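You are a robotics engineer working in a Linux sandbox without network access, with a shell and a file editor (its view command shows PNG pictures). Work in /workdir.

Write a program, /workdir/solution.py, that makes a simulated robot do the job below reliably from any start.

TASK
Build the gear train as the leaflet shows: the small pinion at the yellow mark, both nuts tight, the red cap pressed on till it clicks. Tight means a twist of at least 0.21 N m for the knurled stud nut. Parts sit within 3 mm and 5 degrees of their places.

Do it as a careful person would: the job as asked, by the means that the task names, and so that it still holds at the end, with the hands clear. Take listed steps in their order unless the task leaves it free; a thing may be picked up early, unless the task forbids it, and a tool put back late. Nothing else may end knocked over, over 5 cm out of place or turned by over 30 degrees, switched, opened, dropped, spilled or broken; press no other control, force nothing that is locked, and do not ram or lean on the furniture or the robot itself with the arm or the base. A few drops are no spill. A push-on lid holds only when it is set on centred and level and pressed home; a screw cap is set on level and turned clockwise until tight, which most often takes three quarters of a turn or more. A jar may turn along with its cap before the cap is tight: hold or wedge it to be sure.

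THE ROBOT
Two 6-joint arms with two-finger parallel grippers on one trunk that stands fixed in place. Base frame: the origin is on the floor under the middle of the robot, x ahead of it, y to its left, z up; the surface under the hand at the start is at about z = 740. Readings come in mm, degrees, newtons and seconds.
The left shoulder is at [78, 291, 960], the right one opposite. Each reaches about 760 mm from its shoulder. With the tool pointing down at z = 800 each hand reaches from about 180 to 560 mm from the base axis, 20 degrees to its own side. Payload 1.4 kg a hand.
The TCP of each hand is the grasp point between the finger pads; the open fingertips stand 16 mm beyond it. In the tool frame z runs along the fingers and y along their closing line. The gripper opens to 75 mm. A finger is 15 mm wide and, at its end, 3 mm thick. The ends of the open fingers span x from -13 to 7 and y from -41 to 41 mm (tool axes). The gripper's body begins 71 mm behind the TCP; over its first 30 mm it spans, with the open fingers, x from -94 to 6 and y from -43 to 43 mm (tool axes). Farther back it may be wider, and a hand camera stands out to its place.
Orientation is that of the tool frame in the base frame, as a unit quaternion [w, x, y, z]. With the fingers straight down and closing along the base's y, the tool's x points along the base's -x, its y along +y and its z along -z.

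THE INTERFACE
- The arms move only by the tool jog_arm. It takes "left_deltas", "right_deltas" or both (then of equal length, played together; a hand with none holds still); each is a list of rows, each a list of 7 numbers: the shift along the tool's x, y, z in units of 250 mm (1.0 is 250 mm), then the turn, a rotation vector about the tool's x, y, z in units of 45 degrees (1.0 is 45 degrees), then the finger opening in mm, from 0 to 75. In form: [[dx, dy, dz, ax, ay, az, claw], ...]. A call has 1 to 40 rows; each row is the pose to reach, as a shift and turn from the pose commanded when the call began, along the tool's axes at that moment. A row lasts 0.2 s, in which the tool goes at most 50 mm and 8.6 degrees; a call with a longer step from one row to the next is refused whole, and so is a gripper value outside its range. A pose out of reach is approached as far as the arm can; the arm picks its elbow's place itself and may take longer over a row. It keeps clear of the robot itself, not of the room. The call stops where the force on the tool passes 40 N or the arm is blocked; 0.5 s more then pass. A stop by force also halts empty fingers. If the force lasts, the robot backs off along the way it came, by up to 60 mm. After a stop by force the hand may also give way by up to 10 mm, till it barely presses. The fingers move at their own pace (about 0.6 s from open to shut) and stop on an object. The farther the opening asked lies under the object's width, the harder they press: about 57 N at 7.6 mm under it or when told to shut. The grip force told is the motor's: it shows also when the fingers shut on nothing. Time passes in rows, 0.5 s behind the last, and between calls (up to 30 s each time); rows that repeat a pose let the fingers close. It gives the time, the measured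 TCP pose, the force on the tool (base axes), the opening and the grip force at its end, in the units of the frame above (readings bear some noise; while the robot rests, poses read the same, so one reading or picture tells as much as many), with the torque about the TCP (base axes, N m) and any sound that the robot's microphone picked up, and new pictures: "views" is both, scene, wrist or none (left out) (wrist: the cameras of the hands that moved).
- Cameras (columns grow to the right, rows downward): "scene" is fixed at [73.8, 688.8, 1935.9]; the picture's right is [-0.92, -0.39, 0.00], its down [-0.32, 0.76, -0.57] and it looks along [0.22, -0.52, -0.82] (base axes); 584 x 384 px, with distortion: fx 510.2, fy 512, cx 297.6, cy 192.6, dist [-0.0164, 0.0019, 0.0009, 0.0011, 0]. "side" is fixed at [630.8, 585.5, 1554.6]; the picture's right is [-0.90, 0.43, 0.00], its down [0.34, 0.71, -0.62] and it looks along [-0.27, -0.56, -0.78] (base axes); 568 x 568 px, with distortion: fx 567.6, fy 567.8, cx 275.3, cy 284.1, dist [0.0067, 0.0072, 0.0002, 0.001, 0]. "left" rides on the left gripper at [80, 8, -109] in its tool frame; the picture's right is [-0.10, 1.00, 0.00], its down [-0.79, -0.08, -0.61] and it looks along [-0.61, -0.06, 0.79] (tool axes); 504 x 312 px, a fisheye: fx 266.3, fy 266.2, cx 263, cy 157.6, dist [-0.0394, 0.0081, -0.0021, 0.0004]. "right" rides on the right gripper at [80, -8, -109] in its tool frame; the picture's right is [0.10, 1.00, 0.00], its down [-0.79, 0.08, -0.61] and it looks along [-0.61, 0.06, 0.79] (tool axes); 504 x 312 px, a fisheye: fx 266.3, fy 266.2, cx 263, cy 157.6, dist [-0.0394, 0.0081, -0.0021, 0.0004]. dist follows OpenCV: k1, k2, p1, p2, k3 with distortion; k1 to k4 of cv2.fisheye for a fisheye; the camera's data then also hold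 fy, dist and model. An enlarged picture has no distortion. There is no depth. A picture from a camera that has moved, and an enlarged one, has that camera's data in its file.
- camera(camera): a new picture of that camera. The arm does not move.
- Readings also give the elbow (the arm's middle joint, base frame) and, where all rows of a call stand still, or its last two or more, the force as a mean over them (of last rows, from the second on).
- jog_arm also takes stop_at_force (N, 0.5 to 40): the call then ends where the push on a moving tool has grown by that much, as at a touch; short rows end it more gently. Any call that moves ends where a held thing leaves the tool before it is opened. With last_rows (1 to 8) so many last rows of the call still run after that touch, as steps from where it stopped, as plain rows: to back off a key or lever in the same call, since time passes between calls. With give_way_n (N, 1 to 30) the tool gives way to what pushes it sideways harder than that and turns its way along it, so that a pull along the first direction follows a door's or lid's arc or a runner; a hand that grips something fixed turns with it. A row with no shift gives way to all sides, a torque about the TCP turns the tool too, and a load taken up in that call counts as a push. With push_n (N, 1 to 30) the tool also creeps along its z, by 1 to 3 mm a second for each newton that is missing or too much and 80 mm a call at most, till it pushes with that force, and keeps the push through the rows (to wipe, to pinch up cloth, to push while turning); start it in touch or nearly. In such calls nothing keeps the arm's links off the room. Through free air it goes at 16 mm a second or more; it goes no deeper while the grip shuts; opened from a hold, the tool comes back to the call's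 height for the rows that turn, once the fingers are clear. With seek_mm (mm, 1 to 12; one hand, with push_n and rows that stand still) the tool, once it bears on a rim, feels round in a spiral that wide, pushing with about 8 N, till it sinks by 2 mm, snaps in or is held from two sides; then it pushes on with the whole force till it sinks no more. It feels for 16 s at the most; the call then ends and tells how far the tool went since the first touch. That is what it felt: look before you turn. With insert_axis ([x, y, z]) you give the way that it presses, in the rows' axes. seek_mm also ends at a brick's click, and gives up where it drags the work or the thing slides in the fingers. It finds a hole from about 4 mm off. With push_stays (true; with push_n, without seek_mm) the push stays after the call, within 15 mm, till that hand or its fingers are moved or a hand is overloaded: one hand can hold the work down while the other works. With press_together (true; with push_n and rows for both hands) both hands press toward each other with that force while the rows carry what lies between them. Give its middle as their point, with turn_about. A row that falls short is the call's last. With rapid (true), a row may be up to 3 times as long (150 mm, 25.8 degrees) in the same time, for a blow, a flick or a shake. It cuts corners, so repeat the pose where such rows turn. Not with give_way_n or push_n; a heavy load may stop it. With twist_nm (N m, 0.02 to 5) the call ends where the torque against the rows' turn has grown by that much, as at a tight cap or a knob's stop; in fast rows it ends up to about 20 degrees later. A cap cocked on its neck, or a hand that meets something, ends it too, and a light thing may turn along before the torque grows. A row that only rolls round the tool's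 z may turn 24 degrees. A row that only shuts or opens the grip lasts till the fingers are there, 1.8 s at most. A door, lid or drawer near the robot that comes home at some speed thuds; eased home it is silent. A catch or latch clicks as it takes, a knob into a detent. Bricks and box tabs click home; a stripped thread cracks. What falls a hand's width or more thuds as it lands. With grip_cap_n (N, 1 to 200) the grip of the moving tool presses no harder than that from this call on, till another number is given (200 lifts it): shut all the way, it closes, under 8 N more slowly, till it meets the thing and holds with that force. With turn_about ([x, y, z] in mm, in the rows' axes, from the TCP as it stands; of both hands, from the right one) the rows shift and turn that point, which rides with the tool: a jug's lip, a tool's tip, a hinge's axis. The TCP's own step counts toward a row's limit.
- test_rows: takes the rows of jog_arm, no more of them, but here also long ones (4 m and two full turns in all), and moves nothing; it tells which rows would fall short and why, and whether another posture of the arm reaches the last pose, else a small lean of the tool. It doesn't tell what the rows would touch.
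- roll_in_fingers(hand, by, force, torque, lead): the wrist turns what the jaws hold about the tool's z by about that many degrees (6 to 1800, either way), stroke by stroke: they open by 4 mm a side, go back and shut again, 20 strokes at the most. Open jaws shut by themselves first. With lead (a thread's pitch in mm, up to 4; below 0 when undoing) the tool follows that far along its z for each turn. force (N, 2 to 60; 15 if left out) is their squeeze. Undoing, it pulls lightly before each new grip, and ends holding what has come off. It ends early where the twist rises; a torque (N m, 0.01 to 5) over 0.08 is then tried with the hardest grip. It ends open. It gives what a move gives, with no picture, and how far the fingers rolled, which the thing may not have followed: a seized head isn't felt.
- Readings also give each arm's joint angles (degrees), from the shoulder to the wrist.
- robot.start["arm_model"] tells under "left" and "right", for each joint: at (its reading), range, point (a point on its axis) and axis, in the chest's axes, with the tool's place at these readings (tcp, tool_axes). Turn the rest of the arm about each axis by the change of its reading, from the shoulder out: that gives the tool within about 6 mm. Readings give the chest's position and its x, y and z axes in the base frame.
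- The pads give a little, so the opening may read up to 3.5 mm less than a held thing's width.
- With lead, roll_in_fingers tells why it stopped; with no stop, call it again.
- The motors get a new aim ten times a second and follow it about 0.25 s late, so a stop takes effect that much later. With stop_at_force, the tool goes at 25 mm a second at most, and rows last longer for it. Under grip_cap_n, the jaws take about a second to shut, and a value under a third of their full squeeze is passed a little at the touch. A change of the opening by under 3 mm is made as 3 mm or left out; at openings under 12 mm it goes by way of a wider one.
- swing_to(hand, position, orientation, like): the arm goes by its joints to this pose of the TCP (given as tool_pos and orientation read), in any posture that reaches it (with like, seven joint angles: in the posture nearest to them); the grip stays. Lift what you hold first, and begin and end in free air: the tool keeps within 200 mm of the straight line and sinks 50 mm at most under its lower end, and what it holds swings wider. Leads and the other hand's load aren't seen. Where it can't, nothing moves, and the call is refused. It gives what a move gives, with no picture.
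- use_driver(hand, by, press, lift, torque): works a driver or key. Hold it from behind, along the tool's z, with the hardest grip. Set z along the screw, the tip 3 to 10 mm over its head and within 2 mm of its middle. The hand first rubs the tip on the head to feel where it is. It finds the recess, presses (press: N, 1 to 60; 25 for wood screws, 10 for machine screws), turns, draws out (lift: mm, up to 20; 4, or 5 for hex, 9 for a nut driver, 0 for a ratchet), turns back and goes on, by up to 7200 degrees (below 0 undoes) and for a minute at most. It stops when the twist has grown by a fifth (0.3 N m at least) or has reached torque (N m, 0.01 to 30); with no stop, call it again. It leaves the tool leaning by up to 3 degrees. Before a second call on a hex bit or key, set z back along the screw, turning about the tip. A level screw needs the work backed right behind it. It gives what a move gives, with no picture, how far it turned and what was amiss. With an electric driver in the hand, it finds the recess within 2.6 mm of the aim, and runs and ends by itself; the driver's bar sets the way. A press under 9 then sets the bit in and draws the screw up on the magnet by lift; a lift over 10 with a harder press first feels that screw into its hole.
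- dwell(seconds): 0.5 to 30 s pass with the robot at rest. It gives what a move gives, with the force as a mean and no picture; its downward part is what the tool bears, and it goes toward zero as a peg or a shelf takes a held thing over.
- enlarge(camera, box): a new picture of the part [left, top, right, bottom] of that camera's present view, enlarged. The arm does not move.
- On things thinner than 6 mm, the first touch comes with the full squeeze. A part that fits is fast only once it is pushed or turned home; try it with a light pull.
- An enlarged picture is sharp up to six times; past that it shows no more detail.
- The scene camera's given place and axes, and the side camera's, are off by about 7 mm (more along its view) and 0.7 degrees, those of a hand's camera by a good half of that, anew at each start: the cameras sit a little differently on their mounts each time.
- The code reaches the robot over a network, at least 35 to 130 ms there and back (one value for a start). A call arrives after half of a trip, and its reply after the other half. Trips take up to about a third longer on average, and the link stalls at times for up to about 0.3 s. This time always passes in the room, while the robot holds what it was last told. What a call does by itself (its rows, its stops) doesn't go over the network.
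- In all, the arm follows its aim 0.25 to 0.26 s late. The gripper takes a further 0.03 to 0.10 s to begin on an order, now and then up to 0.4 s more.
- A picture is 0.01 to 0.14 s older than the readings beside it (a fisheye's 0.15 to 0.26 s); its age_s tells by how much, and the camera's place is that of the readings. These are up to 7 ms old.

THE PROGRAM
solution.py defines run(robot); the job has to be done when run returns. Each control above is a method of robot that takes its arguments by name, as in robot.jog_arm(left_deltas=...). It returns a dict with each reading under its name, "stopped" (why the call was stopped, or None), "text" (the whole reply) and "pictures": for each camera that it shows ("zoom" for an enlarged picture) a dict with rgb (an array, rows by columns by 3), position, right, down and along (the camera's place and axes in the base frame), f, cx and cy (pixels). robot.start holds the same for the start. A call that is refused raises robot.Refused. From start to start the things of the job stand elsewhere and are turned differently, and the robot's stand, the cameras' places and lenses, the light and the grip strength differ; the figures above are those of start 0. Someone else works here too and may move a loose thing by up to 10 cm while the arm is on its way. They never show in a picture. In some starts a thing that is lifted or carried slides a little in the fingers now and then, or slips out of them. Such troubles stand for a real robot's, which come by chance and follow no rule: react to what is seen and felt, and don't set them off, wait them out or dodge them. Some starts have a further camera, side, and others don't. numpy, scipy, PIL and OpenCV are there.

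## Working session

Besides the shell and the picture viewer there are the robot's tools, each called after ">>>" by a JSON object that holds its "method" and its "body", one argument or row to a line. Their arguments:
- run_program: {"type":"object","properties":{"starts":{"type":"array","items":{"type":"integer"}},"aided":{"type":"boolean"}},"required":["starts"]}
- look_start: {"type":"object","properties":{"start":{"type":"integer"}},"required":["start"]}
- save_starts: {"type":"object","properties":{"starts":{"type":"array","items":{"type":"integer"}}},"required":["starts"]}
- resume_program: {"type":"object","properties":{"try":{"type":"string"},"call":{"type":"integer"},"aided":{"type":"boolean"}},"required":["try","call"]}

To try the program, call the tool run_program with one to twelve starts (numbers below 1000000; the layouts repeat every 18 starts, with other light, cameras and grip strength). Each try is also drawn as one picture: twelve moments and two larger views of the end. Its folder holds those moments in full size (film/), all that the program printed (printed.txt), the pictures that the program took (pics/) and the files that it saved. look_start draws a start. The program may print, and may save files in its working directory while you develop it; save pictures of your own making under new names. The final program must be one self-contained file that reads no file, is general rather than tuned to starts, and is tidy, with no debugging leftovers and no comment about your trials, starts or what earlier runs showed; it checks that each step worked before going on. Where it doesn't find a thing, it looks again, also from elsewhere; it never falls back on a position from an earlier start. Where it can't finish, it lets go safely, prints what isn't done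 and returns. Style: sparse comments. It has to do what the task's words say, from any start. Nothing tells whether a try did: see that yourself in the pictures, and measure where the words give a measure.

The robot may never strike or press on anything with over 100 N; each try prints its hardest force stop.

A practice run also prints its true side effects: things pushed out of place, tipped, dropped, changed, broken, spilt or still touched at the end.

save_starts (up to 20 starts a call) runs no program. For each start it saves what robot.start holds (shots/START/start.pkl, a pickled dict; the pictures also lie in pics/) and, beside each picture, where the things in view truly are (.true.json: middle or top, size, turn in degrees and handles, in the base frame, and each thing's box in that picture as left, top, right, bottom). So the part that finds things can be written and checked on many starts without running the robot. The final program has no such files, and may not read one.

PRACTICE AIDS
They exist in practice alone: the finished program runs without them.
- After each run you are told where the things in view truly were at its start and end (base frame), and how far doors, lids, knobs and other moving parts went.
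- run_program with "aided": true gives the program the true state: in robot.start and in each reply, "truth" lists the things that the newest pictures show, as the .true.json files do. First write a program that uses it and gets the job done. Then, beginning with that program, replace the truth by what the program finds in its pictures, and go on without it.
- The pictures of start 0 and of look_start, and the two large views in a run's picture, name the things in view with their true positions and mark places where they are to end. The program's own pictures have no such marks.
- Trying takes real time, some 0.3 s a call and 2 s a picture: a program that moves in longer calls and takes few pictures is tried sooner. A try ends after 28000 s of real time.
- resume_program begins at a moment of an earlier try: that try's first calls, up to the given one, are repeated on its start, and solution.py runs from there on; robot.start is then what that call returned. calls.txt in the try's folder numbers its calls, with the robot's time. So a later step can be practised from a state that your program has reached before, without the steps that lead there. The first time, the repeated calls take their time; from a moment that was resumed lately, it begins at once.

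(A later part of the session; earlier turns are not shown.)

```bash
cd /workdir && cat src/f_arm.py src/g_plan.py
```

```text
# ---------------------------------------------------------------- one arm

class Setback(Exception):
    """A step went wrong in a way that calls for a fresh look."""


# Fine moves end with each joint turning this way, so that friction and backlash always act alike.
APPROACH = np.array([1, 1, 1, -1, 1, 1])
FRICTION = np.array([0.23, 0.65, 0.25, 0.2, 0.35, 0.3]) * DEG
RUN_UP = np.array([1.2, 2.2, 1.8, 1.8, 1.2, 1.8]) * DEG
STIFFNESS = np.array([80, 80, 80, 10, 10, 10])
CRUISE = TABLE + 150


def camera_axes(picture):
    U, _, V = np.linalg.svd(np.c_[picture["right"], picture["down"], picture["along"]])
    return U @ V


class Arm:
    def __init__(self, robot, name, stand):
        self.robot, self.name, self.side, self.stand = robot, name, 1 if name == "left" else -1, stand
        self.calibration, self.clicked = Calibration(self.side), False
        self.note(robot.start)
        self.command, self.exact, self.claw = self.reading, False, 75.0
        self.lag, self.load = APPROACH * FRICTION, 0.0
        self.lens = robot.start["pictures"][name]
        self.mount = inv(self.reading) @ frame(self.lens["position"], camera_axes(self.lens))

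    def note(self, reply):
        attitude = Rotation.from_quat(np.roll(reply[self.name + "_orientation"], -1)).as_matrix()
        self.reading = frame(reply[self.name + "_tool_pos"], attitude)
        self.q = inverse(self.side, self.reading)
        self.opening, self.torque = reply[self.name + "_grip_width"], reply[self.name + "_torque"][2]
        self.force = np.array(reply[self.name + "_ft_force"])  # DEV
        self.clicked |= bool(re.search(r"heard:.*(snap|click)", reply["text"]))
        self.reply = reply

    @property
    def pose(self):
        return self.calibration.true_pose(self.q)

    @property
    def fingers(self):
        return Fingers(self.opening), self.pose

    def rows(self, poses, claws):
        steps = [twist(inv(self.command) @ T) for T in poses]
        return [[*map(float, s[3:] / 250), *map(float, s[:3] / (45 * DEG)), float(c)] for s, c in zip(steps, claws)]

    def follow(self, path, claws=None, **options):
        """Plays joint angles row by row."""
        poses = [forward(self.side, q) for q in path]
        claws = [self.claw] * len(poses) if claws is None else claws
        for k in range(0, len(poses), 40):
            rows = self.rows(poses[k:k + 40], claws[k:k + 40])
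            try:
                self.note(self.robot.jog_arm(**{self.name + "_deltas": rows}, **options))
            except self.robot.Refused as refusal:
                raise Setback(str(refusal))
            self.command, self.claw = poses[k:k + 40][-1], claws[k:k + 40][-1]
            log_move(self, options)  # DEV
            short = re.findall(r"short by ([\d.]+) mm and ([\d.]+) deg", self.reply["text"])
            self.exact &= not short
            if self.reply["stopped"] or any(float(v) > 4 for v in sum(short, ())):
                self.command, self.exact = self.reading, False
                raise Setback(self.reply["stopped"] or "a pose was out of reach")

    def pace(self, path, speed=1.0):
        """Rows along a joint path that begin and end softly."""
        poses = [forward(self.side, q) for q in path]
        steps = np.array([twist(inv(a) @ b) for a, b in zip(poses, poses[1:])])
        cost = np.r_[0, np.cumsum(np.maximum(norm(steps[:, 3:]) / 28, norm(steps[:, :3]) / (5 * DEG)) + 1e-6)]
        t = np.linspace(0, 1, int(np.ceil(cost[-1] / speed + 0.8 * np.sqrt(cost[-1]))) + 1)[1:]
        return list(np.array([np.interp(t * t * (3 - 2 * t) * cost[-1], cost, j) for j in np.array(path).T]).T)

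    def ramp(self, start, goal, speed):
        """Rows from one set of joint angles to another, along a straight line where the arm can."""
        A, B = forward(self.side, start), forward(self.side, goal)
        fine = np.linspace(0, 1, 25)
        path = start + fine[:, None] * (goal - start)
        lined = np.array([inverse(self.side, frame(blend(A, B, s)[:3, 3], forward(self.side, q)[:3, :3]))
                          for s, q in zip(fine, path)])
        straight = all(joint_margin(q) > -3 * DEG for q in lined) and np.abs(np.diff(lined, axis=0)).max() < 20 * DEG
        return self.pace(lined if straight else path, speed)

    def route(self, waypoints, speed=1.0):
        path = [inverse(self.side, self.command)]
        for q in waypoints:
            path += self.ramp(path[-1], q, speed)
        return path[1:]

    def reaches(self, T, margin=0.0):
        return joint_margin(self.calibration.joints(T)) > margin

    def aim(self, T, push=(0, 0, 0)):
        """The joint angles to command so that the hand bears its load at the true pose T and exerts a force there."""
        if not self.reaches(T, -2 * DEG):
            raise Setback("a pose is out of reach")
        q = self.calibration.joints(T)
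        levers = [(forward(self.side, q + e) - forward(self.side, q))[:3, 3] for e in np.eye(6) * 1e-3]
        return q + self.lag + np.array(levers) @ (push + UP * self.load) / STIFFNESS

    def go(self, *poses, speed=1.0):
        self.follow(self.route([self.aim(T) for T in poses], speed))

    def overhead(self, T):
        """The way up from T to cruising height, drawn in toward the shoulder where the reach runs out."""
        if T[2, 3] > CRUISE - 5:
            return []
        line = [raised(T, h) for h in np.arange(CRUISE - T[2, 3], 0, -10)]
        inward = unit((shoulder(self.side) - T[:3, 3]) * [1, 1, 0])
        drawn_in = [] if self.reaches(line[0], 2 * DEG) else [moved(line[0], inward * d) for d in range(10, 80, 10)]
        return [V for poses in (line, drawn_in) for V in [V for V in poses if self.reaches(V, 2 * DEG)][:1]]

    def track(self, stops):
        """Close-set true poses on the way through some poses."""
        joints = [self.calibration.joints(T) for T in stops]
        if np.isnan(joints).any():
            raise Setback("a pose is out of reach")
        return stops[:1] + [self.calibration.true_pose(q) for a, b in zip(joints, joints[1:]) for q in self.ramp(a, b, 0.35)]

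    def detour(self, A, B, points):
        """The pose, if any is needed, by way of which the points get from A to B past the leaflet's stand."""
        def room(poses):
            return min(clearance(apply(T, points), self.stand) for T in poses)

        best, enough = (room(self.track([A, B])), []), min(room([A, B]) - 2, 20)
        for back, share in product(range(40, 241, 40), (0.5, 0.2, 0.8)):
            via = moved(blend(A, B, share), [-back, 0, 0])
            if best[0] < enough and via[0, 3] > 250 and self.reaches(via, 2 * DEG):
                best = max(best, (room(self.track([A, via, B])), [via]), key=lambda option: option[0])
        return best[1]

    def way_to(self, T):
        here = self.pose
        if norm((T - here)[:2, 3]) < 20:
            return []
        up, down = self.overhead(here), self.overhead(raised(T, 20))
        return up + self.detour([here, *up][-1], [T, *down][-1], hand_points(self.side, 75)) + down[::-1]

    def settle(self, T):
        """Comes to rest at T from a little above, and learns how far the joints trail their command there."""
        goal = self.aim(T)
        path = self.route([self.aim(V) for V in self.way_to(T)] + [goal - APPROACH * RUN_UP])
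        self.follow(path + [goal - APPROACH * RUN_UP * s for s in (1, 0.8, 0.6, 0.42, 0.27, 0.15, 0.06, 0, 0)])
        self.learn(T, 0.5)

    def learn(self, T, gain):
        self.lag = self.lag + gain * np.clip(self.calibration.joints(T) - self.q, -DEG, DEG)

    def miss(self, T):
        off = twist(inv(T) @ self.pose)
        return norm(off[3:]) + 25 * norm(off[:3])

    def step(self, poses, pushes=None, claws=None, **options):
        """Goes through true poses, one in each row."""
        pushes = np.zeros((len(poses), 3)) if pushes is None else pushes
        self.follow([self.aim(T, push) for T, push in zip(poses, pushes)], claws, **options)

    def grip(self, claw, force=None):
        options = {"grip_cap_n": force} if force else {}
        self.follow([inverse(self.side, self.command)] * 3, [claw] * 3, **options)

    def resync(self):
        """After a stop the commanded pose is only roughly known; this pins it down again, in free air."""
        if not self.exact:
            x, y, z, w = Rotation.from_matrix(self.command[:3, :3]).as_quat()
            try:
                self.note(self.robot.swing_to(hand=self.name, position=self.command[:3, 3].tolist(),
                                              orientation=[w, x, y, z], like=list(self.reply[self.name + "_joint angles"])))
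                self.exact = not self.reply["stopped"]
                log_move(self, "resync")  # DEV
            except self.robot.Refused:
                pass

    def picture(self, a, b, half):
        """A square picture round the ray (a, b, 1) of the camera."""
        def pixel(a, b):
            r = np.hypot(a, b) + 1e-9
            angle = np.arctan(r)
            scale = angle * np.polyval([*self.lens["dist"][::-1], 1], angle ** 2) / r
            return self.lens["f"] * a * scale + self.lens["cx"], self.lens["fy"] * b * scale + self.lens["cy"]

        height, width = self.lens["rgb"].shape[:2]
        (u0, v0), (u1, v1) = pixel(a - half, b), pixel(a + half, b)
        v, u0 = np.clip((v0 + v1) / 2, 8, height - 8), np.clip(u0, 0, width - 60)
        box = [u0, v - 8, np.clip(u1, u0 + 60, width), v + 8]
        reply = self.robot.enlarge(camera=self.name, box=[int(round(c)) for c in box])
        log_picture(self, reply)  # DEV
        return reply["pictures"]["zoom"]

    def view(self, point, radius):
        camera = self.pose @ self.mount
        x, y, z = apply(inv(camera), point)
        z = max(z, 40)
        return View(self.picture(x / z, y / z, np.clip(radius / z, 0.17, 1.0)), camera)


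# ---------------------------------------------------------------- planning

class Kind:
    """How a kind of part is held: its width there, how far above its foot the fingers end, and its weight."""

    def __init__(self, name, width, clear, weight):
        self.name, self.shape, self.width, self.clear, self.weight = name, SHAPES[name], width, clear, weight

    def gap(self, extra):
        return min(self.width + extra, 75.0)


KINDS = {k.name: k for k in (
    Kind("bush", 16, 20, 0.5), Kind("pinion", 35, 2.5, 0.5), Kind("short spacer", 25, 2.5, 0.3),
    Kind("long spacer", 25, 8, 0.5), Kind("double gear", 35, 16, 3.9), Kind("brass gear", 30, 14.5, 3.8),
    Kind("tie bar", 28, 3, 2.7), Kind("nut", 28, 6, 0.6), Kind("cap", 19, 4, 0.1))}
PAD_TIP = np.array([1.5, 0, 16])
Plan = namedtuple("Plan", "cost arm pick place", defaults=[np.inf, None, None, None])


def cheapest(plans):
    return min(plans, key=lambda plan: plan.cost, default=Plan())


def grasp(kind, yaw, tilt, along=0.0):
    """The tool's pose in the frame of a part; a tilt of over 50 degrees is for a part that has fallen over."""
    R = tool_axes(yaw, tilt)
    height = kind.clear + 5.6 * abs(np.sin(tilt)) if abs(tilt) < 100 * DEG else kind.shape.height - 7
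    return frame(np.array([along, 0, height]) - R @ (PAD_TIP - UP * 4 * (abs(tilt) > 51 * DEG)), R)


def resting(shape, R, spot):
    """The pose in which a part, turned by R, has its middle over the spot and its lowest point on that level."""
    return frame(np.r_[spot[:2] - R[:2, 2] * shape.height / 2, spot[2] - (shape.skin @ R[2]).min()], R)


def backed(T, distance):
    """T drawn back upward, within the plane of the finger pads."""
    return moved(T, unit(UP - T[2, 1] * T[:3, 1]) * distance)


def hand_points(side, opening):
    """Points on the skin of fingers, gripper body and camera, in the tool frame."""
    points = []
    for z, x, thick in ((16, -5, 3), (4, -15, 5), (-11, -25, 8), (-25, -35, 13), (-45, -55, 22), (-62, -75, 26)):
        points += [(a, s * (opening / 2 + t), z) for a in np.linspace(7, x, 2 if z > 0 else 4) for t in (0, thick) for s in (-1, 1)]
    points += [(x, y, z) for x in np.linspace(-94, 8, 6) for y in np.linspace(-50, 50, 7) for z in (-71, -105)]
    points += [(80 + x, 8 * side + y, -109 + z) for x in (-16, 0, 18) for y in (-15, 0, 15) for z in (-18, 14)]
    points += [(x, y, -112) for x in (20, 35, 50) for y in (-12, 12)]
    return np.array(points, float)


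def block(T, half, radius, top):
    """An obstacle standing on the table: a rounded rectangle up to the height top."""
    return [*T[:2, 3], heading(T[:, 0]), *half, radius, top]


def blocks_of(kind, T):
    shape, z = kind.shape, T[2, 3]
    top = apply(T, shape.skin)[:, 2].max()
    if isinstance(shape, Bar):
        return [block(T @ frame(UP * 5), (58, 4), 10, top)]
    if lean(T) > 10 * DEG:
        return [block(T @ frame(UP * shape.height / 2), (0, 0), np.hypot(shape.radius + 2, shape.height / 2), top)]
    margin = 4.8 if shape.pitch else 0.2
    wide = shape.outer[shape.outer[:, 0] >= shape.radius - 0.1, 1].max()
    return [block(T, (0, 0), shape.radius + margin, z + wide), block(T, (0, 0), kind.width / 2, top)]


def stand_blocks(T, half_width):
    """The leaflet's slanting stand, as steps; T is the middle of its lower edge."""
    return [block(T @ frame([100 + d / 2, 0, 0]), (100 - d / 2, half_width), 8, TABLE + 2 * d + 25) for d in range(0, 135, 12)]


PLATFORM = block(frame(), (165, 480), 0, 865)


def gaps(P, blocks):
    """How far each point lies beside, and how far above, each block."""
    x, y, yaw, hx, hy, radius, top = np.array(blocks, float).T
    dx, dy, c, s = P[:, :1] - x, P[:, 1:2] - y, np.cos(yaw), np.sin(yaw)
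    aside = np.hypot(np.maximum(np.abs(c * dx + s * dy) - hx, 0), np.maximum(np.abs(c * dy - s * dx) - hy, 0)) - radius
    return aside, P[:, 2:] - top


def clearance(P, blocks):
    return np.maximum(*gaps(P, blocks)).min()


def headroom(P, blocks, near):
    """How far the points are above the table and all blocks near them."""
    aside, above = gaps(P, blocks)
    return min(above[aside < near].min(initial=np.inf), P[:, 2].min() - TABLE)


def pose_cost(arm, T, skin, blocks, need=2.5, rise=55.0):
    """How awkward it is to come straight down to T by rise; infinite where it can't be done."""
    q = arm.calibration.joints(T)
    if joint_margin(q) < 5 * DEG:
        return np.inf
    margin = min(joint_margin(q), joint_margin(arm.calibration.joints(backed(T, rise))) + 2 * DEG)
    P = apply(T, skin)
    room = min(clearance(P, blocks), P[skin[:, 2] < -20, 2].min() - TABLE - 5)
    if margin < 5 * DEG or room < need:
        return np.inf
    return (q[0] ** 4 + (q[5] / 1.2) ** 2 + (q[4] / 0.6) ** 2
            + 3 * max(0, 1 - margin / (14 * DEG)) ** 2 + 4 * max(0, 1 - room / 15) ** 2)


def out_of_sight(camera, p):
    """Whether the robot's platform hides the point."""
    return clearance(np.linspace(p, camera[:3, 3], 20), [PLATFORM]) < 5


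def bearing(arm, p):
    return heading(p[:3] - shoulder(arm.side))
```

```bash
cd /workdir && cat src/h_bench.py src/i_planner.py
```

```text
# ---------------------------------------------------------------- what lies on the table

STEPS = [("bush", 1, 0), ("bush", 0, 0), ("bush", -1, 0), ("pinion", 1, 4), ("short spacer", -1, 4),
         ("double gear", 0, 4), ("long spacer", 1, 16), ("brass gear", -1, 17), ("tie bar", 0, 42),
         ("nut", 1, 52), ("nut", -1, 52), ("cap", 0, 52)]
GREY, DARK = ((-0.7, 9), (-9, -0.03), (0.06, 9)), ((-9, -0.1), (-9, 0.01), (0.02, 9))
TINTS = {"bush": ((-9, 9), (0.0, 0.4), (-9, 0.1)), "pinion": GREY, "double gear": GREY, "nut": GREY,
         "short spacer": DARK, "long spacer": DARK, "brass gear": ((-0.5, 9), (-0.15, 0.07), (-9, 0.04)),
         "tie bar": ((-0.5, 9), (0.06, 0.6), (-9, 0.04)), "cap": ((-9, 9), (0.35, 9), (-9, 9))}


def looks_like(view, name, T):
    colour = tint(view, SHAPES[name], T)
    return all(low < c < high for c, (low, high) in zip(colour, TINTS[name]))


def refine(view, name, T, sigma, hiders, prior):
    shape = SHAPES[name]
    sigma = [*sigma[:2], 10 if shape.period else 0.01, *sigma[2:]]
    fit = Fit([view], shape, T, sigma, [2, 1.2, 0.8, 0.5][name != "tie bar":], hiders, prior=prior)
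    if name != "double gear":
        return fit
    # Its two wheels repeat together only every 90 degrees.
    return max((Fit([view], shape, spun(fit.pose, a * DEG), sigma, [0.8, 0.5], hiders) for a in range(0, 90, 10)),
               key=lambda f: f.support)


def fit_standing(view, name, guess, hiders, reach):
    """Fits an upright part near a guess; gives the sweep's score and the fit."""
    shape = SHAPES[name]
    spins = [a * DEG + f for a in range(-6, 7, 2) for f in (0, np.pi)] if name == "tie bar" else turns(shape)
    score, T, shift = sweep(view, shape, [spun(raised(guess, dz), a) for a in spins for dz in (-3, 0, 3)], reach, hiders)
    T = slide(view, T, shift, UP, UP * shape.height * 0.7)
    return score, refine(view, name, T, [0.7, 0.7, 20, 20, 2.5], hiders, frame([*T[:2, 3], guess[2, 3]], T[:3, :3]))


def fit_on_stud(view, name, seat, hiders, highest):
    """Fits a part that is somewhere on its stud; gives the sweep's score and the fit."""
    poses = [spun(raised(seat, h), a) for h in np.arange(0, highest, 2.0) for a in turns(SHAPES[name])]
    score, T, _ = sweep(view, SHAPES[name], poses, 1.2, hiders)
    return score, refine(view, name, T, [1.5, 1.5, 0.3, 0.3, 6], hiders, T)


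class Part:
    """rise is how far above its seat the part is, if it is on its stud."""
    lost, rise, fastened = False, None, False

    def __init__(self, name, pose, score=0.0):
        self.name, self.kind, self.shape, self.pose, self.score = name, KINDS[name], SHAPES[name], pose, score

    @property
    def place(self):
        return self.pose[:3, 3]

    @property
    def upright(self):
        return lean(self.pose) < 8 * DEG

    def covers(self, other):
        x, y, _ = apply(inv(self.pose), other.place)
        if isinstance(self.shape, Bar):
            return np.hypot(max(abs(x) - 54, 0), y) < 22
        return np.hypot(x, y) < self.shape.radius + 10


class Bench:
    """The two arms and all that they have seen. Fitted parts have their poses in the plate's frame."""

    def __init__(self, robot):
        self.stand = stand_blocks(frame([470, 0, TABLE]), 400)
        self.arms = [Arm(robot, "left", self.stand), Arm(robot, "right", self.stand)]
        self.plate, self.plate_lost, self.loose, self.fitted, self.glimpses = None, False, [], [], []

    def blocks(self, without=None):
        return [PLATFORM] + self.stand + self.work_blocks(without)

    def work_blocks(self, without=None):
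        blocks = [b for p in self.loose if p is not without for b in blocks_of(p.kind, p.pose)]
        if self.plate is not None:
            blocks.append(block(self.plate, Plate.half, 0, Plate.level))
            blocks += [block(self.plate @ frame([0, 52 * k, 0]), (0, 0), 5, Plate.level + top) for k, top in Plate.studs.items()]
            blocks += [b for p in self.fitted if p is not without for b in blocks_of(p.kind, self.plate @ p.pose)]
        return blocks

    def around(self, part):
        """The things near a loose part that may hide some of it."""
        near = [(p.shape, p.pose) for p in self.loose if p is not part and not p.lost and norm(p.place - part.place) < 100]
        return near + [(Plate(self.fitted), self.plate)] * int(self.over_plate(part.place, 40))

    def over_plate(self, p, margin):
        return (np.abs(apply(inv(self.plate), p)[:2]) < np.add(Plate.half, margin)).all()

    def park(self, arm):
        rest = frame([300, 400 * arm.side, 950], tool_axes(0, 10 * DEG))
        if norm(arm.pose[:3, 3] - rest[:3, 3]) > 30:
            arm.go(*arm.way_to(rest), rest)

    def use(self, arm):
        self.park(self.arms[arm is self.arms[0]])
        arm.resync()

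    def viewpoint(self, arm, spot, distance, yaw, least_slant):
        """A tool pose from which the camera sees the spot clear of the fingers."""
        skin, blocks = hand_points(arm.side, 75), self.blocks()
        for far, slant in product((1.0, 1.15, 1.3, 1.5), range(least_slant, 50, 5)):
            R = tool_axes(bearing(arm, spot) + yaw * DEG, (slant - 7) * DEG)
            T = frame(spot - R @ (arm.mount[:3, 3] + far * distance * unit(arm.mount[:3, :3] @ [0, -0.58, 1])), R)
            if T[2, 3] > CRUISE - 10 and np.isfinite(pose_cost(arm, T, skin, blocks, 15, 20)):
                return T
        return None

    def face(self, arm, spot, distance, yaw=0.0, slant=10):
        T = self.viewpoint(arm, spot, distance, yaw, slant)
        if T is not None:
            self.use(arm)
            arm.settle(T)
        return T is not None

    def look(self, arm, spot, distance, radius, yaw=0.0, slant=10):
        return arm.view(spot, radius) if self.face(arm, spot, distance, yaw, slant) else None

    def arms_for(self, spot):
        return sorted(self.arms, key=lambda arm: -arm.side * spot[1])

    def find_cameras(self):
        for arm in self.arms:
            for k in range(4):
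                mount, support = fit_fingers(arm.picture(0, -0.1, 0.4), arm.mount, arm.opening)
                say("fingers", arm.name, support, mount[:3, 3] - arm.mount[:3, 3])  # DEV
                if support > 0.8:
                    arm.mount = mount
                    break
                self.face(arm, np.array([300 + 50 * k, 300 * arm.side, TABLE]), 260)
        return True

    def sight_plate(self, arm, view):
        """Fits the plate, wherever it lies in the picture, and adds that to the arm's calibration."""
        patch = green_patch(view)
        if patch is None or patch[2] < 9000:
            return False
        guesses = [frame(patch[0], rot(2, patch[1] + a * DEG)) for a in (-90, 90)]
        fit = max((fit_plate([view], T, self.fitted, [arm.fingers], arm.pose, 18) for T in guesses), key=lambda f: f.support)
        log_fit("plate", fit.pose, support=fit.support)  # DEV
        say("plate", arm.name, fit.support, fit.count, fit.pose[:3, 3], turn_of(fit.pose) / DEG)  # DEV
        if fit.support < 0.55 or fit.count < 120:
            return False
        if self.plate_lost:
            self.plate = upright(raised(fit.pose, Plate.level - fit.pose[2, 3]))
        else:
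            arm.calibration.add(arm.q, inv(arm.pose) @ fit.pose, fit.information)
            self.plate = calibrate([a.calibration for a in self.arms], fit.pose)
            self.stand[:] = stand_blocks(frame([self.plate[0, 3] + 140, 0, TABLE]), 400)
            self.glimpses.append((arm, arm.q, view))
        return True

    def find_plate(self):
        for x, y, side in ((400, 0, 0), (400, 0, 1), (330, 150, 0), (330, -150, 1), (520, 100, 0), (520, -100, 1)):
            arm = self.arms[side]
            view = self.look(arm, np.array([x, y, Plate.level]), 380, 300)
            patch = view and green_patch(view)
            if patch and patch[2] > 5000:
                view = self.look(arm, patch[0], 320, 170)
                if view and self.sight_plate(arm, view):
                    return True
        return False

    def find_plate_again(self):
        self.plate_lost = not self.find_plate()
        if self.plate_lost:
            raise Setback("the green plate was not found")

    def calibrate_arms(self):
        for arm in self.arms:
            for yaw, slant, distance in ((-40, 15, 290), (40, 15, 290), (0, 40, 260), (0, 10, 260),
                                         (-20, 30, 320), (20, 30, 320), (0, 25, 360), (60, 25, 300), (-60, 25, 300)):
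                if len(arm.calibration.sightings) < 4 + (arm is self.arms[0]):
                    view = self.look(arm, self.plate[:3, 3], distance, 160, yaw, slant)
                    view and self.sight_plate(arm, view)
            say("calibrated", arm.name, len(arm.calibration.sightings), arm.calibration.x[:6], self.plate[:2, 3], heading(self.plate[:, 0]) / DEG)  # DEV
        return all(len(arm.calibration.sightings) >= 3 for arm in self.arms)

    def find_leaflet(self):
        for arm, q, view in self.glimpses:
            view.camera = arm.calibration.true_pose(q) @ arm.mount
        score, T = leaflet_in([view for _, _, view in self.glimpses])
        say("leaflet", score, apply(T, [96, 0, 0]), heading(T[:, 0]) / DEG)  # DEV
        if score > 0.05:
            self.stand[:] = stand_blocks(T, 215)

    def wanted(self):
        names = [name for name, _, _ in STEPS[len(self.fitted):]]
        return {name: names.count(name) for name in names}

    def spot_parts(self, arm, view, names):
        found = []
        for score, name, T in parts_in(view, [arm.fingers], names):
            part = Part(name, T, score)
            known = any(f.name == name and f.covers(part) for f in found)
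            if not known and not self.over_plate(part.place, 5) and looks_like(view, name, T):
                found.append(part)
        return found

    def sort_out(self, found):
        """Keeps the best sighting at each place, large parts first, and no more of a kind than are wanted."""
        kept, wanted = [], self.wanted()
        for part in sorted(found, key=lambda p: -p.score - 0.1 * (p.shape.radius > 30 and p.score > 0.135)):
            if part.score > 0.11 and wanted.get(part.name) and not any(p.covers(part) or part.covers(p) for p in kept):
                kept.append(part)
                wanted[part.name] -= 1
        self.loose = kept
        return not any(wanted.values())

    def survey(self, shift=0.0):
        found = []
        rows = np.linspace(260, self.plate[0, 3] + 170, 3)
        for arm in self.arms[::-1]:
            for x, y in [(x, 120) for x in rows] + [(x, 370) for x in rows[::-1]]:
                view = self.look(arm, np.array([x + shift, (y + shift) * arm.side, TABLE]), 290, 190)
                if view:
                    found += self.spot_parts(arm, view, self.wanted())
        complete = self.sort_out(found)
        log_survey(self, found)  # DEV
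        return complete

    def find_again(self, part):
        """Looks for a part that is no longer where it was, first round that place and then everywhere."""
        others = [p for p in self.loose if p is not part]
        arm = self.arms[int(part.place[1] < 0)]
        self.loose = others
        for shift in ((0, 0), (0, 90), (0, -90)):
            view = self.look(arm, np.array([*(part.place[:2] + shift), TABLE]), 260, 170)
            found = self.spot_parts(arm, view, [part.name]) if view else []
            found = [f for f in found if f.score > 0.14 and not any(p.covers(f) for p in others)]
            if found:
                say("found again", part.name, found[0].score, found[0].place - part.place)  # DEV
                self.loose.append(found[0])
                return
        self.survey()


# ---------------------------------------------------------------- choosing how to take and place parts

STROKE = 40 * DEG


class Planner(Bench):
    def rise(self, part, T):
        """How far the hand has to rise from holding a part at the pose T till that is clear of the studs."""
        over_plate = self.over_plate(T[:3, 3], part.shape.radius)
        return max(Plate.level + 86 - T[2, 3], 30) if over_plate else 55

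    def holds(self, part, tilts, askew=(0,)):
        """For each arm and tilt, and each place on the bar, the easiest way to take the part; cheapest first."""
        blocks, X, plans = self.blocks(part), part.pose, []
        if part.name == "tie bar":
            groups = [(np.radians(list(askew)) + yaw, along) for yaw in (0, np.pi) for along in (0, -26, 26)]
        elif 50 * DEG < lean(X) < 150 * DEG:
            groups = [([heading(X[2]) + yaw], 0) for yaw in (0, np.pi)]
        else:
            groups = [(np.arange(11.25, 361, 22.5 if part.shape.pitch else 11.25) * DEG, 0)]
        for arm, tilt, (yaws, along) in product(self.arms, tilts, groups):
            skin = hand_points(arm.side, part.kind.gap(22 + max(askew) / 2))
            extra = min(abs(tilt - 15) / 6, 7) + abs(along) / 8
            plans.append(cheapest(Plan(pose_cost(arm, T, skin, blocks, rise=self.rise(part, X)) + extra
                                       + 8 * out_of_sight(backed(T, 40) @ arm.mount, part.place), arm, T)
                                  for T in (X @ grasp(part.kind, yaw, tilt * DEG, along) for yaw in yaws)))
        return sorted((p for p in plans if p.cost < np.inf), key=lambda p: p.cost)

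    def placing(self, part, hold, goals, spins=(0,)):
        """The hold's plan, completed with the easiest of the goal poses."""
        blocks, skin, held = self.blocks(part), hand_points(hold.arm.side, part.kind.gap(12)), inv(hold.pick) @ part.pose

        def cost(goal):
            return np.mean([pose_cost(hold.arm, spun(goal, a) @ inv(held), skin, blocks, rise=self.rise(part, goal))
                            for a in spins])

        return cheapest(hold._replace(cost=hold.cost + 1.5 * cost(goal), place=goal @ inv(held)) for goal in goals)

    def plan(self, part, seat):
        """The easiest way to carry a part straight to its seat on the plate."""
        best, goal = Plan(), self.plate @ seat
        for hold in self.holds(part, range(-20 * (part.name == "tie bar"), 50, 5)) if lean(part.pose) < 50 * DEG else ():
            if hold.cost < best.cost:
                goals = [goal] if part.name == "tie bar" else [spun(goal, a) for a in np.arange(0, 360, 11.25) * DEG]
                goals = goals if part.rise is None else [raised(part.pose, -part.rise)]
                best = cheapest([best, self.placing(part, hold, goals, (-STROKE, STROKE) if part.name == "nut" else (0,))])
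        return best

    def free_spots(self, part):
        """Places on the bare table, those near the part and within easy reach first."""
        blocks, size = self.blocks(part), max(part.shape.radius, part.shape.height / 2)
        places = [np.array([x, y, TABLE]) for x in np.arange(240, min(self.plate[0, 3] + 130, 540) - size, 30)
                  for y in range(-450, 451, 30)]
        places = [p for p in places if clearance(p[None] - UP * 100, blocks) > size + 24]
        return sorted(places, key=lambda p: norm(p - part.place)
                      + 2 * abs(min(norm((p - shoulder(s))[:2]) for s in (-1, 1)) - 370))

    def setting_down(self, part, hold, spot, leans):
        """Plans to set the part down at a spot, leaning by one of the angles about the closing line."""
        held = inv(hold.pick) @ part.pose
        tilt = np.arctan2(-held[0, 2], -held[2, 2])
        yaws = bearing(hold.arm, spot) + np.arange(-90, 91, 15 if part.name == "tie bar" else 45) * DEG
        tilts = [wrap(tilt - np.sign(tilt) * a * DEG) for a in leans]
        goals = [resting(part.shape, tool_axes(yaw, t) @ held[:3, :3], spot) for yaw in yaws for t in tilts if abs(t) < 55 * DEG]
        return [self.placing(part, hold, [goal]) for goal in goals]

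    def staging(self, part, seat):
        """A plan to put an upright part down where it can be taken as its seat requires."""
        origin, plans, tilts = part.pose, [], range(-20, 55, 5)
        holds = next(filter(None, (self.holds(part, tilts, {-a, a}) for a in (0, 25, 35, 45, 55))), [])
        holds = [h for arm in self.arms for h in [h for h in holds if h.arm is arm][:4]]
        for spot in self.free_spots(part)[:60:3]:
            options = [p for hold in holds for p in self.setting_down(part, hold, spot, [0]) if p.cost < np.inf]
            for option in sorted(options, key=lambda p: p.cost)[:12 if part.name == "tie bar" else 1]:
                part.pose = option.place @ inv(option.pick) @ origin
                plans.append(option._replace(cost=option.cost + 2 * self.plan(part, seat).cost))
                part.pose = origin
            if sum(p.cost < np.inf for p in plans) >= 5:
                break
        return cheapest(plans)
```

```bash
cd /workdir && cat src/j_hands.py src/k_job.py
```

```text
# ---------------------------------------------------------------- handling parts

SQUEEZE = 45


def stud_top(name, seat):
    """How far above a seat the stud ends."""
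    return Plate.studs[1 if name == "tie bar" else round(seat[1, 3] / 52)] - seat[2, 3]


class Handler(Planner):
    """in_hand is the arm, the part and its pose in the tool frame for as long as a part is being carried."""
    in_hand = None

    def see_loose(self, arm, part):
        """Measures where a part lies that is under the hand."""
        shape = part.shape
        view = arm.view(apply(part.pose, UP * shape.height / 2), shape.radius + 28)
        hiders = [arm.fingers] + self.around(part)
        score, fit = fit_standing(view, part.name, part.pose, hiders, 16)
        log_fit(part.name, fit.pose, score=score, support=fit.support, what="loose")  # DEV
        say("loose", part.name, score, fit.support, (fit.pose - part.pose)[:3, 3], fit.pose[2, 3] - TABLE, tint(view, part.shape, fit.pose)[:3])  # DEV
        if score < 0.12 or fit.support < 0.45 or not looks_like(view, part.name, fit.pose):
            part.lost = True
            raise Setback(f"the {part.name} is not where it was seen")
        return upright(fit.pose)

    def pick(self, part, plan):
        """Takes a loose part; gives its pose in the hand."""
        arm, before = plan.arm, part.pose
        self.use(arm)
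        askew = abs(plan.pick[:3, 1] @ before[:3, 0]) if part.name == "tie bar" else 0
        arm.claw = part.kind.gap(22 + 35 * askew)
        tips = apply(plan.pick, PAD_TIP)
        rise = max(30, 10 - headroom(tips[None], self.work_blocks(), 70), TABLE + 53 - tips[2])
        arm.settle(backed(plan.pick, rise))
        part.pose = self.see_loose(arm, part)
        spin = wrap(heading((inv(before) @ part.pose)[:, 0]), {"tie bar": 360, "pinion": 22.5, "double gear": 22.5}.get(part.name, 1e-6) * DEG)
        if norm(part.place - before[:3, 3]) > 12 or abs(spin) > 15 * DEG:
            raise Setback(f"the {part.name} lies otherwise than planned for")
        T = spun(part.pose, spin - heading((inv(before) @ part.pose)[:, 0])) @ inv(before) @ plan.pick
        for allowed in (1.5, 1.9, 2.3):
            if arm.miss(backed(T, rise)) > allowed:
                arm.settle(backed(T, rise))
        arm.step([backed(T, rise * s) for s in (0.9, 0.72, 0.5, 0.3, 0.15, 0.05, 0, 0, 0)])
        say("at grasp", twist(inv(T) @ arm.pose)[3:], arm.force)  # DEV
        part.lost = True
        arm.grip(0, SQUEEZE if part.name != "cap" else 25)
        say("gripped", arm.opening, arm.reply[arm.name + "_grasp_force"], twist(inv(T) @ arm.pose)[3:])  # DEV
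        if not -5 < arm.opening - part.kind.width < 5 + 40 * askew:
            raise Setback(f"the {part.name} was missed")
        held = inv(arm.pose) @ part.pose
        held[1, 3] = (inv(T) @ part.pose)[1, 3]
        self.in_hand, arm.load = (arm, part, held), part.kind.weight
        return held

    def check_hold(self, arm, kind):
        if arm.opening < kind.width - 6:
            raise Setback(f"the {kind.name} slipped out of the hand")

    def carry(self, arm, part, held, goal):
        """Takes the held part to just over a tool pose, no higher than is needed to clear things on the way."""
        points = np.vstack([apply(held, part.shape.skin), hand_points(arm.side, arm.opening)])
        blocks = [PLATFORM] + self.work_blocks(part)
        poses = arm.track([arm.pose, *arm.detour(arm.pose, goal, points), goal])
        places = np.array([T[:3, 3] for T in poses])
        z = places[:, 2] + [24 - headroom(apply(T, points), blocks, 14) for T in poses]
        z[[0, -1]] = np.maximum(z, places[:, 2])[[0, -1]]
        way = np.r_[0, np.cumsum(norm(np.diff(places[:, :2], axis=0)))]
        z = (z - np.abs(way[:, None] - way)).max(1)
        z = np.minimum(np.maximum.accumulate(z), np.maximum.accumulate(z[::-1])[::-1])
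        path = [arm.aim(V) for T, h in zip(poses, z) for V in [raised(T, h - T[2, 3])] if arm.reaches(V)]
        if len(path) < 2:
            raise Setback("there is no way to carry the " + part.name)
        arm.follow(arm.route(path[:1]) + arm.pace(path))
        self.check_hold(arm, part.kind)

    def let_go(self, arm, rise=45):
        """Relaxes, opens the fingers and draws back."""
        here, commanded = arm.pose, arm.calibration.true_pose(inverse(arm.side, arm.command) - arm.lag)
        self.in_hand, arm.load = None, 0.0
        arm.step([blend(commanded, here, s) for s in (0.3, 0.6, 0.85, 1, 1)])
        arm.grip(min(arm.opening + 13, 75))
        arm.go([V for V in (backed(here, h) for h in range(rise, -1, -5)) if arm.reaches(V, -DEG)][0], speed=0.5)

    def set_down(self, arm, part, held, place):
        self.carry(arm, part, held, place)
        arm.settle(raised(place, 20))
        arm.step([raised(place, h) for h in (17, 13, 9, 5, 2, -1, -4, -4)])
        part.pose = arm.pose @ held
        self.let_go(arm, 55)
        part.lost = False

    def see_held(self, arm, part, held):
        """Measures anew how the part lies in the hand; gives that pose and the picture."""
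        shape, guess, tool = part.shape, arm.pose @ held, arm.pose
        view = arm.view(apply(guess, UP * (shape.height / 2 - 4)), max(shape.radius, shape.height / 2) + 14)
        hiders, spins = [arm.fingers], wrap(turns(shape), shape.pitch or 1)
        for reach, shifts, tips in ((8, (-2, 0, 2), (0,)), (14, (-8, -4, 0, 4, 8), range(-24, 25, 6))):
            poses = [spun(tool @ frame(UP * d, rot(1, t * DEG)) @ held, a) for a in spins for d in shifts for t in tips]
            score, T, shift = sweep(view, shape, poses, reach, hiders)
            T = slide(view, T, shift, view.camera[:3, 2], UP * shape.height * 0.6)
            axes = Rotation.from_matrix(np.c_[np.cross(tool[:3, 1], T[:3, 2]), tool[:3, 1], T[:3, 2]]).as_matrix()
            sigma = [0.7, 2.5, 8 if shape.pitch else 1.5 if shape.period else 0.01, 4, 2, 4]
            fit = Fit([view], shape, T, sigma, [2, 1.2, 0.8, 0.5, 0.4], hiders, frame(apply(T, UP * shape.height / 2), axes))
            new = inv(tool) @ fit.pose
            log_fit(part.name, fit.pose, score=score, support=fit.support, what="held")  # DEV
            say("held", part.name, score, fit.support, (new - held)[:3, 3], turn_of(new @ inv(held)) / DEG, arm.opening)  # DEV
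            if score > 0.14 and fit.support > 0.75:
                break
        if score < 0.1 or fit.support < 0.5:
            raise Setback(f"the {part.name} does not lie in the hand as it should")
        self.in_hand = arm, part, new
        return new, view

    def see_plate(self, arm, guess, hiders=(), close=()):
        """The plate's pose as this hand sees it from here."""
        view = arm.view(apply(guess, UP * 10), 135)
        fit = fit_plate([view, *close], guess, self.fitted, [arm.fingers, *hiders], arm.pose, 8)
        log_fit("plate", fit.pose, back=1 + len(close), support=fit.support)  # DEV
        say("plate", fit.support, fit.count, (fit.pose - guess)[:3, 3], turn_of(fit.pose @ inv(guess)) / DEG)  # DEV
        if fit.support < 0.45 or fit.count < 60:
            self.plate_lost = True
            raise Setback("the plate is not where it was seen")
        return fit.pose

    def line_up(self, arm, part, held, seat, hover):
        """Brings the held part to hover over its seat; gives the plate as this hand sees it, the seat and the hold."""
        plate = self.plate
        for attempt in range(6):
            target = plate @ raised(seat, hover) @ inv(held)
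            arm.settle(target)
            self.check_hold(arm, part.kind)
            before, (held, close) = held, self.see_held(arm, part, held)
            if part.name != "tie bar":
                seat = spun(seat, heading((inv(before) @ held)[:, 0]))
            plate = self.see_plate(arm, plate, [(part.shape, arm.pose @ held)], [close])
            off = inv(plate @ seat) @ arm.pose @ held
            say("off", off[:3, 3] - UP * hover, off[:2, 2] / DEG, heading(off[:, 0]) / DEG, "miss", twist(inv(target) @ arm.pose)[3:], arm.lag / DEG)  # DEV
            error = norm(off[:2, 3]) + (52 * abs(heading(off[:, 0])) if part.name == "tie bar" else 0)
            if error < 0.6 + 0.2 * attempt and lean(off) < 1.5 * DEG:
                break
        return plate, seat, held

    def height(self, arm, seat, held):
        off = inv(seat) @ arm.pose @ held
        say("   at", off[:3, 3], off[:2, 2] / DEG, arm.force)  # DEV
        return off[2, 3]

    def wriggle(self, arm, seat, held, height):
        """Rubs a part that is held up to and fro across its stud, under a light push, and turns it a little."""
        t = np.linspace(0, 1, 39)
        side = 3.5 * np.sin(6 * np.pi * t) * np.interp(t, [0, 0.3, 1], [0.4, 1, 1])
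        pushes = np.c_[side * np.cos(np.pi * t), side * np.sin(np.pi * t), -2.5 + 0 * t]
        arm.step([spun(raised(seat, height), a) @ inv(held) for a in 5 * DEG * np.sin(4 * np.pi * t)], pushes)

    def slide_on(self, arm, seat, held, ledges, end):
        """Lowers the held part past the heights at which it may catch, down to end; tells whether it got there."""
        last = self.height(arm, seat, held)
        for aim, limit in [(h - 9, h - 4) for h in ledges if h - 4 > end + 2] + [(end - 6, end + 1.9)]:
            heights = np.linspace(last, aim, 2 + int(abs(last - aim) / 4))[1:]
            arm.step([raised(seat, h) @ inv(held) for h in [*heights, aim]])
            last, now = aim, self.height(arm, seat, held)
            if now > limit:
                say("WRIGGLE", aim)  # DEV
                self.wriggle(arm, seat, held, now)
                arm.step([raised(seat, aim) @ inv(held)] * 2)
                if self.height(arm, seat, held) > limit:
                    return False
        return True

    def see_seated(self, arm, part, plate, seat):
        """Looks whether a part that is not held is on its stud, and how high."""
        shape, top = part.shape, stud_top(part.name, seat)
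        view = arm.view(apply(plate @ seat, UP * (shape.height + top / 2) / 2), max(shape.radius, top / 2) + 22)
        plate = self.see_plate(arm, plate, [(shape, plate @ seat)], [view])
        score, fit = fit_on_stud(view, part.name, plate @ seat, [arm.fingers, (Plate(self.fitted), plate)], top)
        off = inv(plate @ seat) @ fit.pose
        log_fit(part.name, fit.pose, back=2, score=score, support=fit.support, what="seated")  # DEV
        say("SEATED", part.name, score, fit.support, off[:3, 3], off[:2, 2] / DEG, heading(off[:, 0]) / DEG, tint(view, shape, fit.pose)[:3])  # DEV
        part.lost = score < 0.15 or fit.support < 0.62 or norm(off[:2, 3]) > 2.5
        part.rise = None if part.lost else off[2, 3]
        if not part.lost:
            part.pose = upright(self.plate @ seat @ off)


# ---------------------------------------------------------------- the job

THREAD, PITCH, TIGHT = 9.0, 1.5, 0.32


class GiveUp(Exception):
    pass


def arc(start, end, step=6.5):
    return np.linspace(start, end, 1 + int(np.ceil(abs(end - start) / (step * DEG))))[1:]


class Job(Handler):
    def screw_down(self, arm, seat, held, height):
        """Turns a nut clockwise, stroke by stroke, till it has twice resisted the tightening torque."""
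        def tool(angle):
            return spun(raised(seat, max(height, 0) + 1), angle) @ inv(held)

        arm.lag, resisted = arm.lag - APPROACH * FRICTION, 0
        angle, gap = 0.0, KINDS["nut"].gap(13)
        for stroke in range(int(height / PITCH * np.pi / STROKE) + 14):
            arm.grip(gap)
            for start, allowed in ((angle, 2.5), (STROKE - 15 * DEG, 3), (STROKE - 15 * DEG, 4), (STROKE - 15 * DEG, 5)):
                way = np.r_[arc(angle, start), arc(start, STROKE), STROKE, STROKE]
                arm.step([tool(a) for a in way])
                angle = STROKE
                arm.learn(tool(STROKE), 0.7)
                say("   return", twist(inv(tool(STROKE)) @ arm.pose)[3:], arm.miss(tool(STROKE)))  # DEV
                if arm.miss(tool(STROKE)) < allowed:
                    break
            arm.grip(0, SQUEEZE)
            self.check_hold(arm, KINDS["nut"])
            way = np.r_[arc(STROKE, -STROKE, 2 if resisted else 6.5), -STROKE]
            try:
                arm.step([tool(a) for a in way], [-3 * UP * (height > THREAD - 1.5)] * len(way), twist_nm=TIGHT)
                resisted = 0
            except Setback:
                if "torque grew" not in str(arm.reply["stopped"]):
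                    raise
                resisted += 1
            off = inv(seat) @ arm.pose @ held
            say("   stroke", stroke, height, off[:3, 3], heading(off[:, 0]) / DEG, arm.torque, arm.force, arm.opening)  # DEV
            angle = heading(off[:, 0])
            height -= PITCH * (STROKE - angle) / (2 * np.pi)
            if resisted == 2:
                return
        raise Setback("the nut does not get tight")

    def press_home(self, arm, seat, held):
        here, last = raised(seat, self.height(arm, seat, held)) @ inv(held), 0
        for force in (4, 8, 11, 14, 17, 20, 24, 28):
            if not arm.clicked:
                arm.step([here] * 5, np.outer(np.minimum(np.linspace(last, 2 * force - last, 6)[1:], force), -UP))
                last = force
                say("cap", force, self.height(arm, seat, held))  # DEV
        arm.step([here] * 5, np.outer(np.linspace(last, 0, 5), -UP))
        if not arm.clicked:
            raise Setback("the cap did not click")

    def put_on(self, arm, part, held, seat):
        """Slides the held part onto its stud; gives the plate as this hand sees it, the seat and the hold."""
        top, z = stud_top(part.name, seat), seat[2, 3]
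        ledges = {"bush": [top], "tie bar": [top], "double gear": [42 - z, 16 - z], "nut": [], "cap": []}.get(part.name, [42 - z])
        end = {"nut": THREAD, "cap": 5}.get(part.name, 0)
        if part.rise is None:
            self.carry(arm, part, held, self.plate @ raised(seat, top + 5) @ inv(held))
        for attempt in range(5):
            if part.rise is None:
                plate, seat, held = self.line_up(arm, part, held, seat, top + 5)
            else:
                plate = raised(part.pose, -part.rise) @ inv(seat)
            if part.rise is not None and part.rise < end + 1.5 or self.slide_on(arm, plate @ seat, held, ledges, end):
                return plate, seat, held
            part.rise = None
            arm.go(plate @ raised(seat, top + 12) @ inv(held), speed=0.4)
            seat = spun(seat, 0.37 * part.shape.pitch)
        raise Setback(f"the {part.name} would not go onto its stud")

    def mount(self, part, plan, seat):
        """Takes a part, slides it onto its stud, fastens it where that is asked for, lets go and looks."""
        arm, held = plan.arm, self.pick(part, plan)
        if part.name != "tie bar":
            seat = frame(seat[:3, 3], upright(inv(self.plate) @ plan.place @ held)[:3, :3])
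        arm.clicked, lag = False, arm.lag
        plate, seat, held = self.put_on(arm, part, held, seat)
        self.in_hand, part.pose = None, plate @ seat
        checkpoint(self, part=part, arm=arm, plate=plate, seat=seat, held=held)  # DEV
        try:
            if part.name == "nut":
                self.screw_down(arm, plate @ seat, held, THREAD if part.rise is None else part.rise)
            if part.name == "cap":
                self.press_home(arm, plate @ seat, held)
            part.fastened = True
            self.let_go(arm)
        finally:
            arm.lag = lag
        self.see_seated(arm, part, plate, seat)

    def recover(self):
        """After a setback: puts down what is still held, opens both hands and lifts them clear."""
        if self.in_hand:
            (arm, part, held), self.in_hand = self.in_hand, None
            part.pose, part.rise = arm.pose @ held, None
            if arm.opening > part.kind.width - 6 and "left the tool" not in str(arm.reply["stopped"]):
                hold = Plan(0, arm, arm.pose)
                plan = cheapest(p for spot in self.free_spots(part)[:12] for p in self.setting_down(part, hold, spot, [0]))
                if plan.cost < np.inf:
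                    self.set_down(arm, part, held, plan.place)
            else:
                part.pose = frame([*part.place[:2], TABLE])
        for arm in self.arms:
            arm.load = 0.0
            if arm.claw < 10:
                arm.grip(min(max(arm.opening + 13, 40), 75))
            if arm.overhead(arm.pose):
                arm.go(*arm.overhead(arm.pose), speed=0.6)

    def locate(self, part, seat):
        """Finds a part that has got lost: on its stud, if it was near that, or else anywhere."""
        spot = (self.plate @ seat)[:3, 3] + UP * 15
        if norm((part.place - spot)[:2]) < 90:
            for arm, yaw in zip(self.arms_for(spot), (0, 0)):
                if part.lost and self.face(arm, spot, 190, yaw, 20):
                    self.see_seated(arm, part, self.plate, seat)
        if part.lost:
            part.fastened = False
            self.find_again(part)

    def advance(self, name, seat):
        """Does the next thing that is needed to get a part onto its seat; tells whether one is there."""
        if self.plate_lost:
            self.find_plate_again()
        for part in [p for p in self.loose if p.lost and p.name == name]:
            self.locate(part, seat)
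        parts = [p for p in self.loose if p.name == name]
        parts = [p for p in parts if p.rise is not None] or parts
        if not parts:
            self.survey()
            raise Setback(f"no {name} was found")
        part = parts[0]
        if part.rise is not None and part.rise < 1.8 and (part.fastened or name not in ("nut", "cap")):
            self.loose.remove(part)
            part.pose = frame(seat[:3, 3], (inv(self.plate) @ part.pose)[:3, :3])
            self.fitted.append(part)
            return True
        plan, part = min(((self.plan(p, seat), p) for p in parts), key=lambda option: option[0].cost)
        if plan.cost < np.inf:
            say("PLAN", name, plan.cost, plan.arm.name, np.degrees(plan.arm.calibration.joints(plan.pick)), np.degrees(plan.arm.calibration.joints(plan.place)))  # DEV
            self.mount(part, plan, seat)
            return False
        plan = self.staging(part, seat)
        if plan.cost == np.inf:
            raise GiveUp(f"the {name} is out of reach")
        say("STAGE", name, plan.arm.name, plan.place[:3, 3])  # DEV
        self.set_down(plan.arm, part, self.pick(part, plan), plan.place)
        return False

    def persist(self, what, action, tries):
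        """Repeats an action till it reports success, recovering from setbacks on the way."""
        upset = False
        for _ in range(tries):
            try:
                if upset:
                    self.recover()
                upset = False
                if action():
                    return
            except Setback as setback:
                upset = True
                say("SETBACK", setback)  # DEV
                print(f"{what}: {str(setback)[:70]}")
        raise GiveUp(f"{what} did not work out")

    def assemble(self):
        self.persist("finding the cameras", self.find_cameras, 3)
        self.persist("finding the plate", self.find_plate, 3)
        self.persist("calibrating the arms", self.calibrate_arms, 3)
        self.find_leaflet()
        shifts = iter((0, 40, -40, 0))
        self.persist("finding the parts", lambda: self.survey(next(shifts)), 4)
        for name, stud, z in STEPS:
            seat = frame([0, 52 * stud, z], rot(2, -90 * DEG))
            self.persist(f"fitting the {name}", lambda: self.advance(name, seat), 16)

    def withdraw(self):
        for arm in self.arms:
            self.park(arm)
        return True


def run(robot):
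    job = Job(robot)
    log_start(robot)  # DEV
    try:
        job.assemble()
        print("The gear train is built.")
    except GiveUp as reason:
        print(f"Stopped: {reason}. Not fitted: {', '.join(name for name, _, _ in STEPS[len(job.fitted):])}.")
    try:
        job.persist("clearing the hands", lambda: job.recover() or job.withdraw(), 3)
    except GiveUp as reason:
        print(f"Stopped: {reason}.")
```

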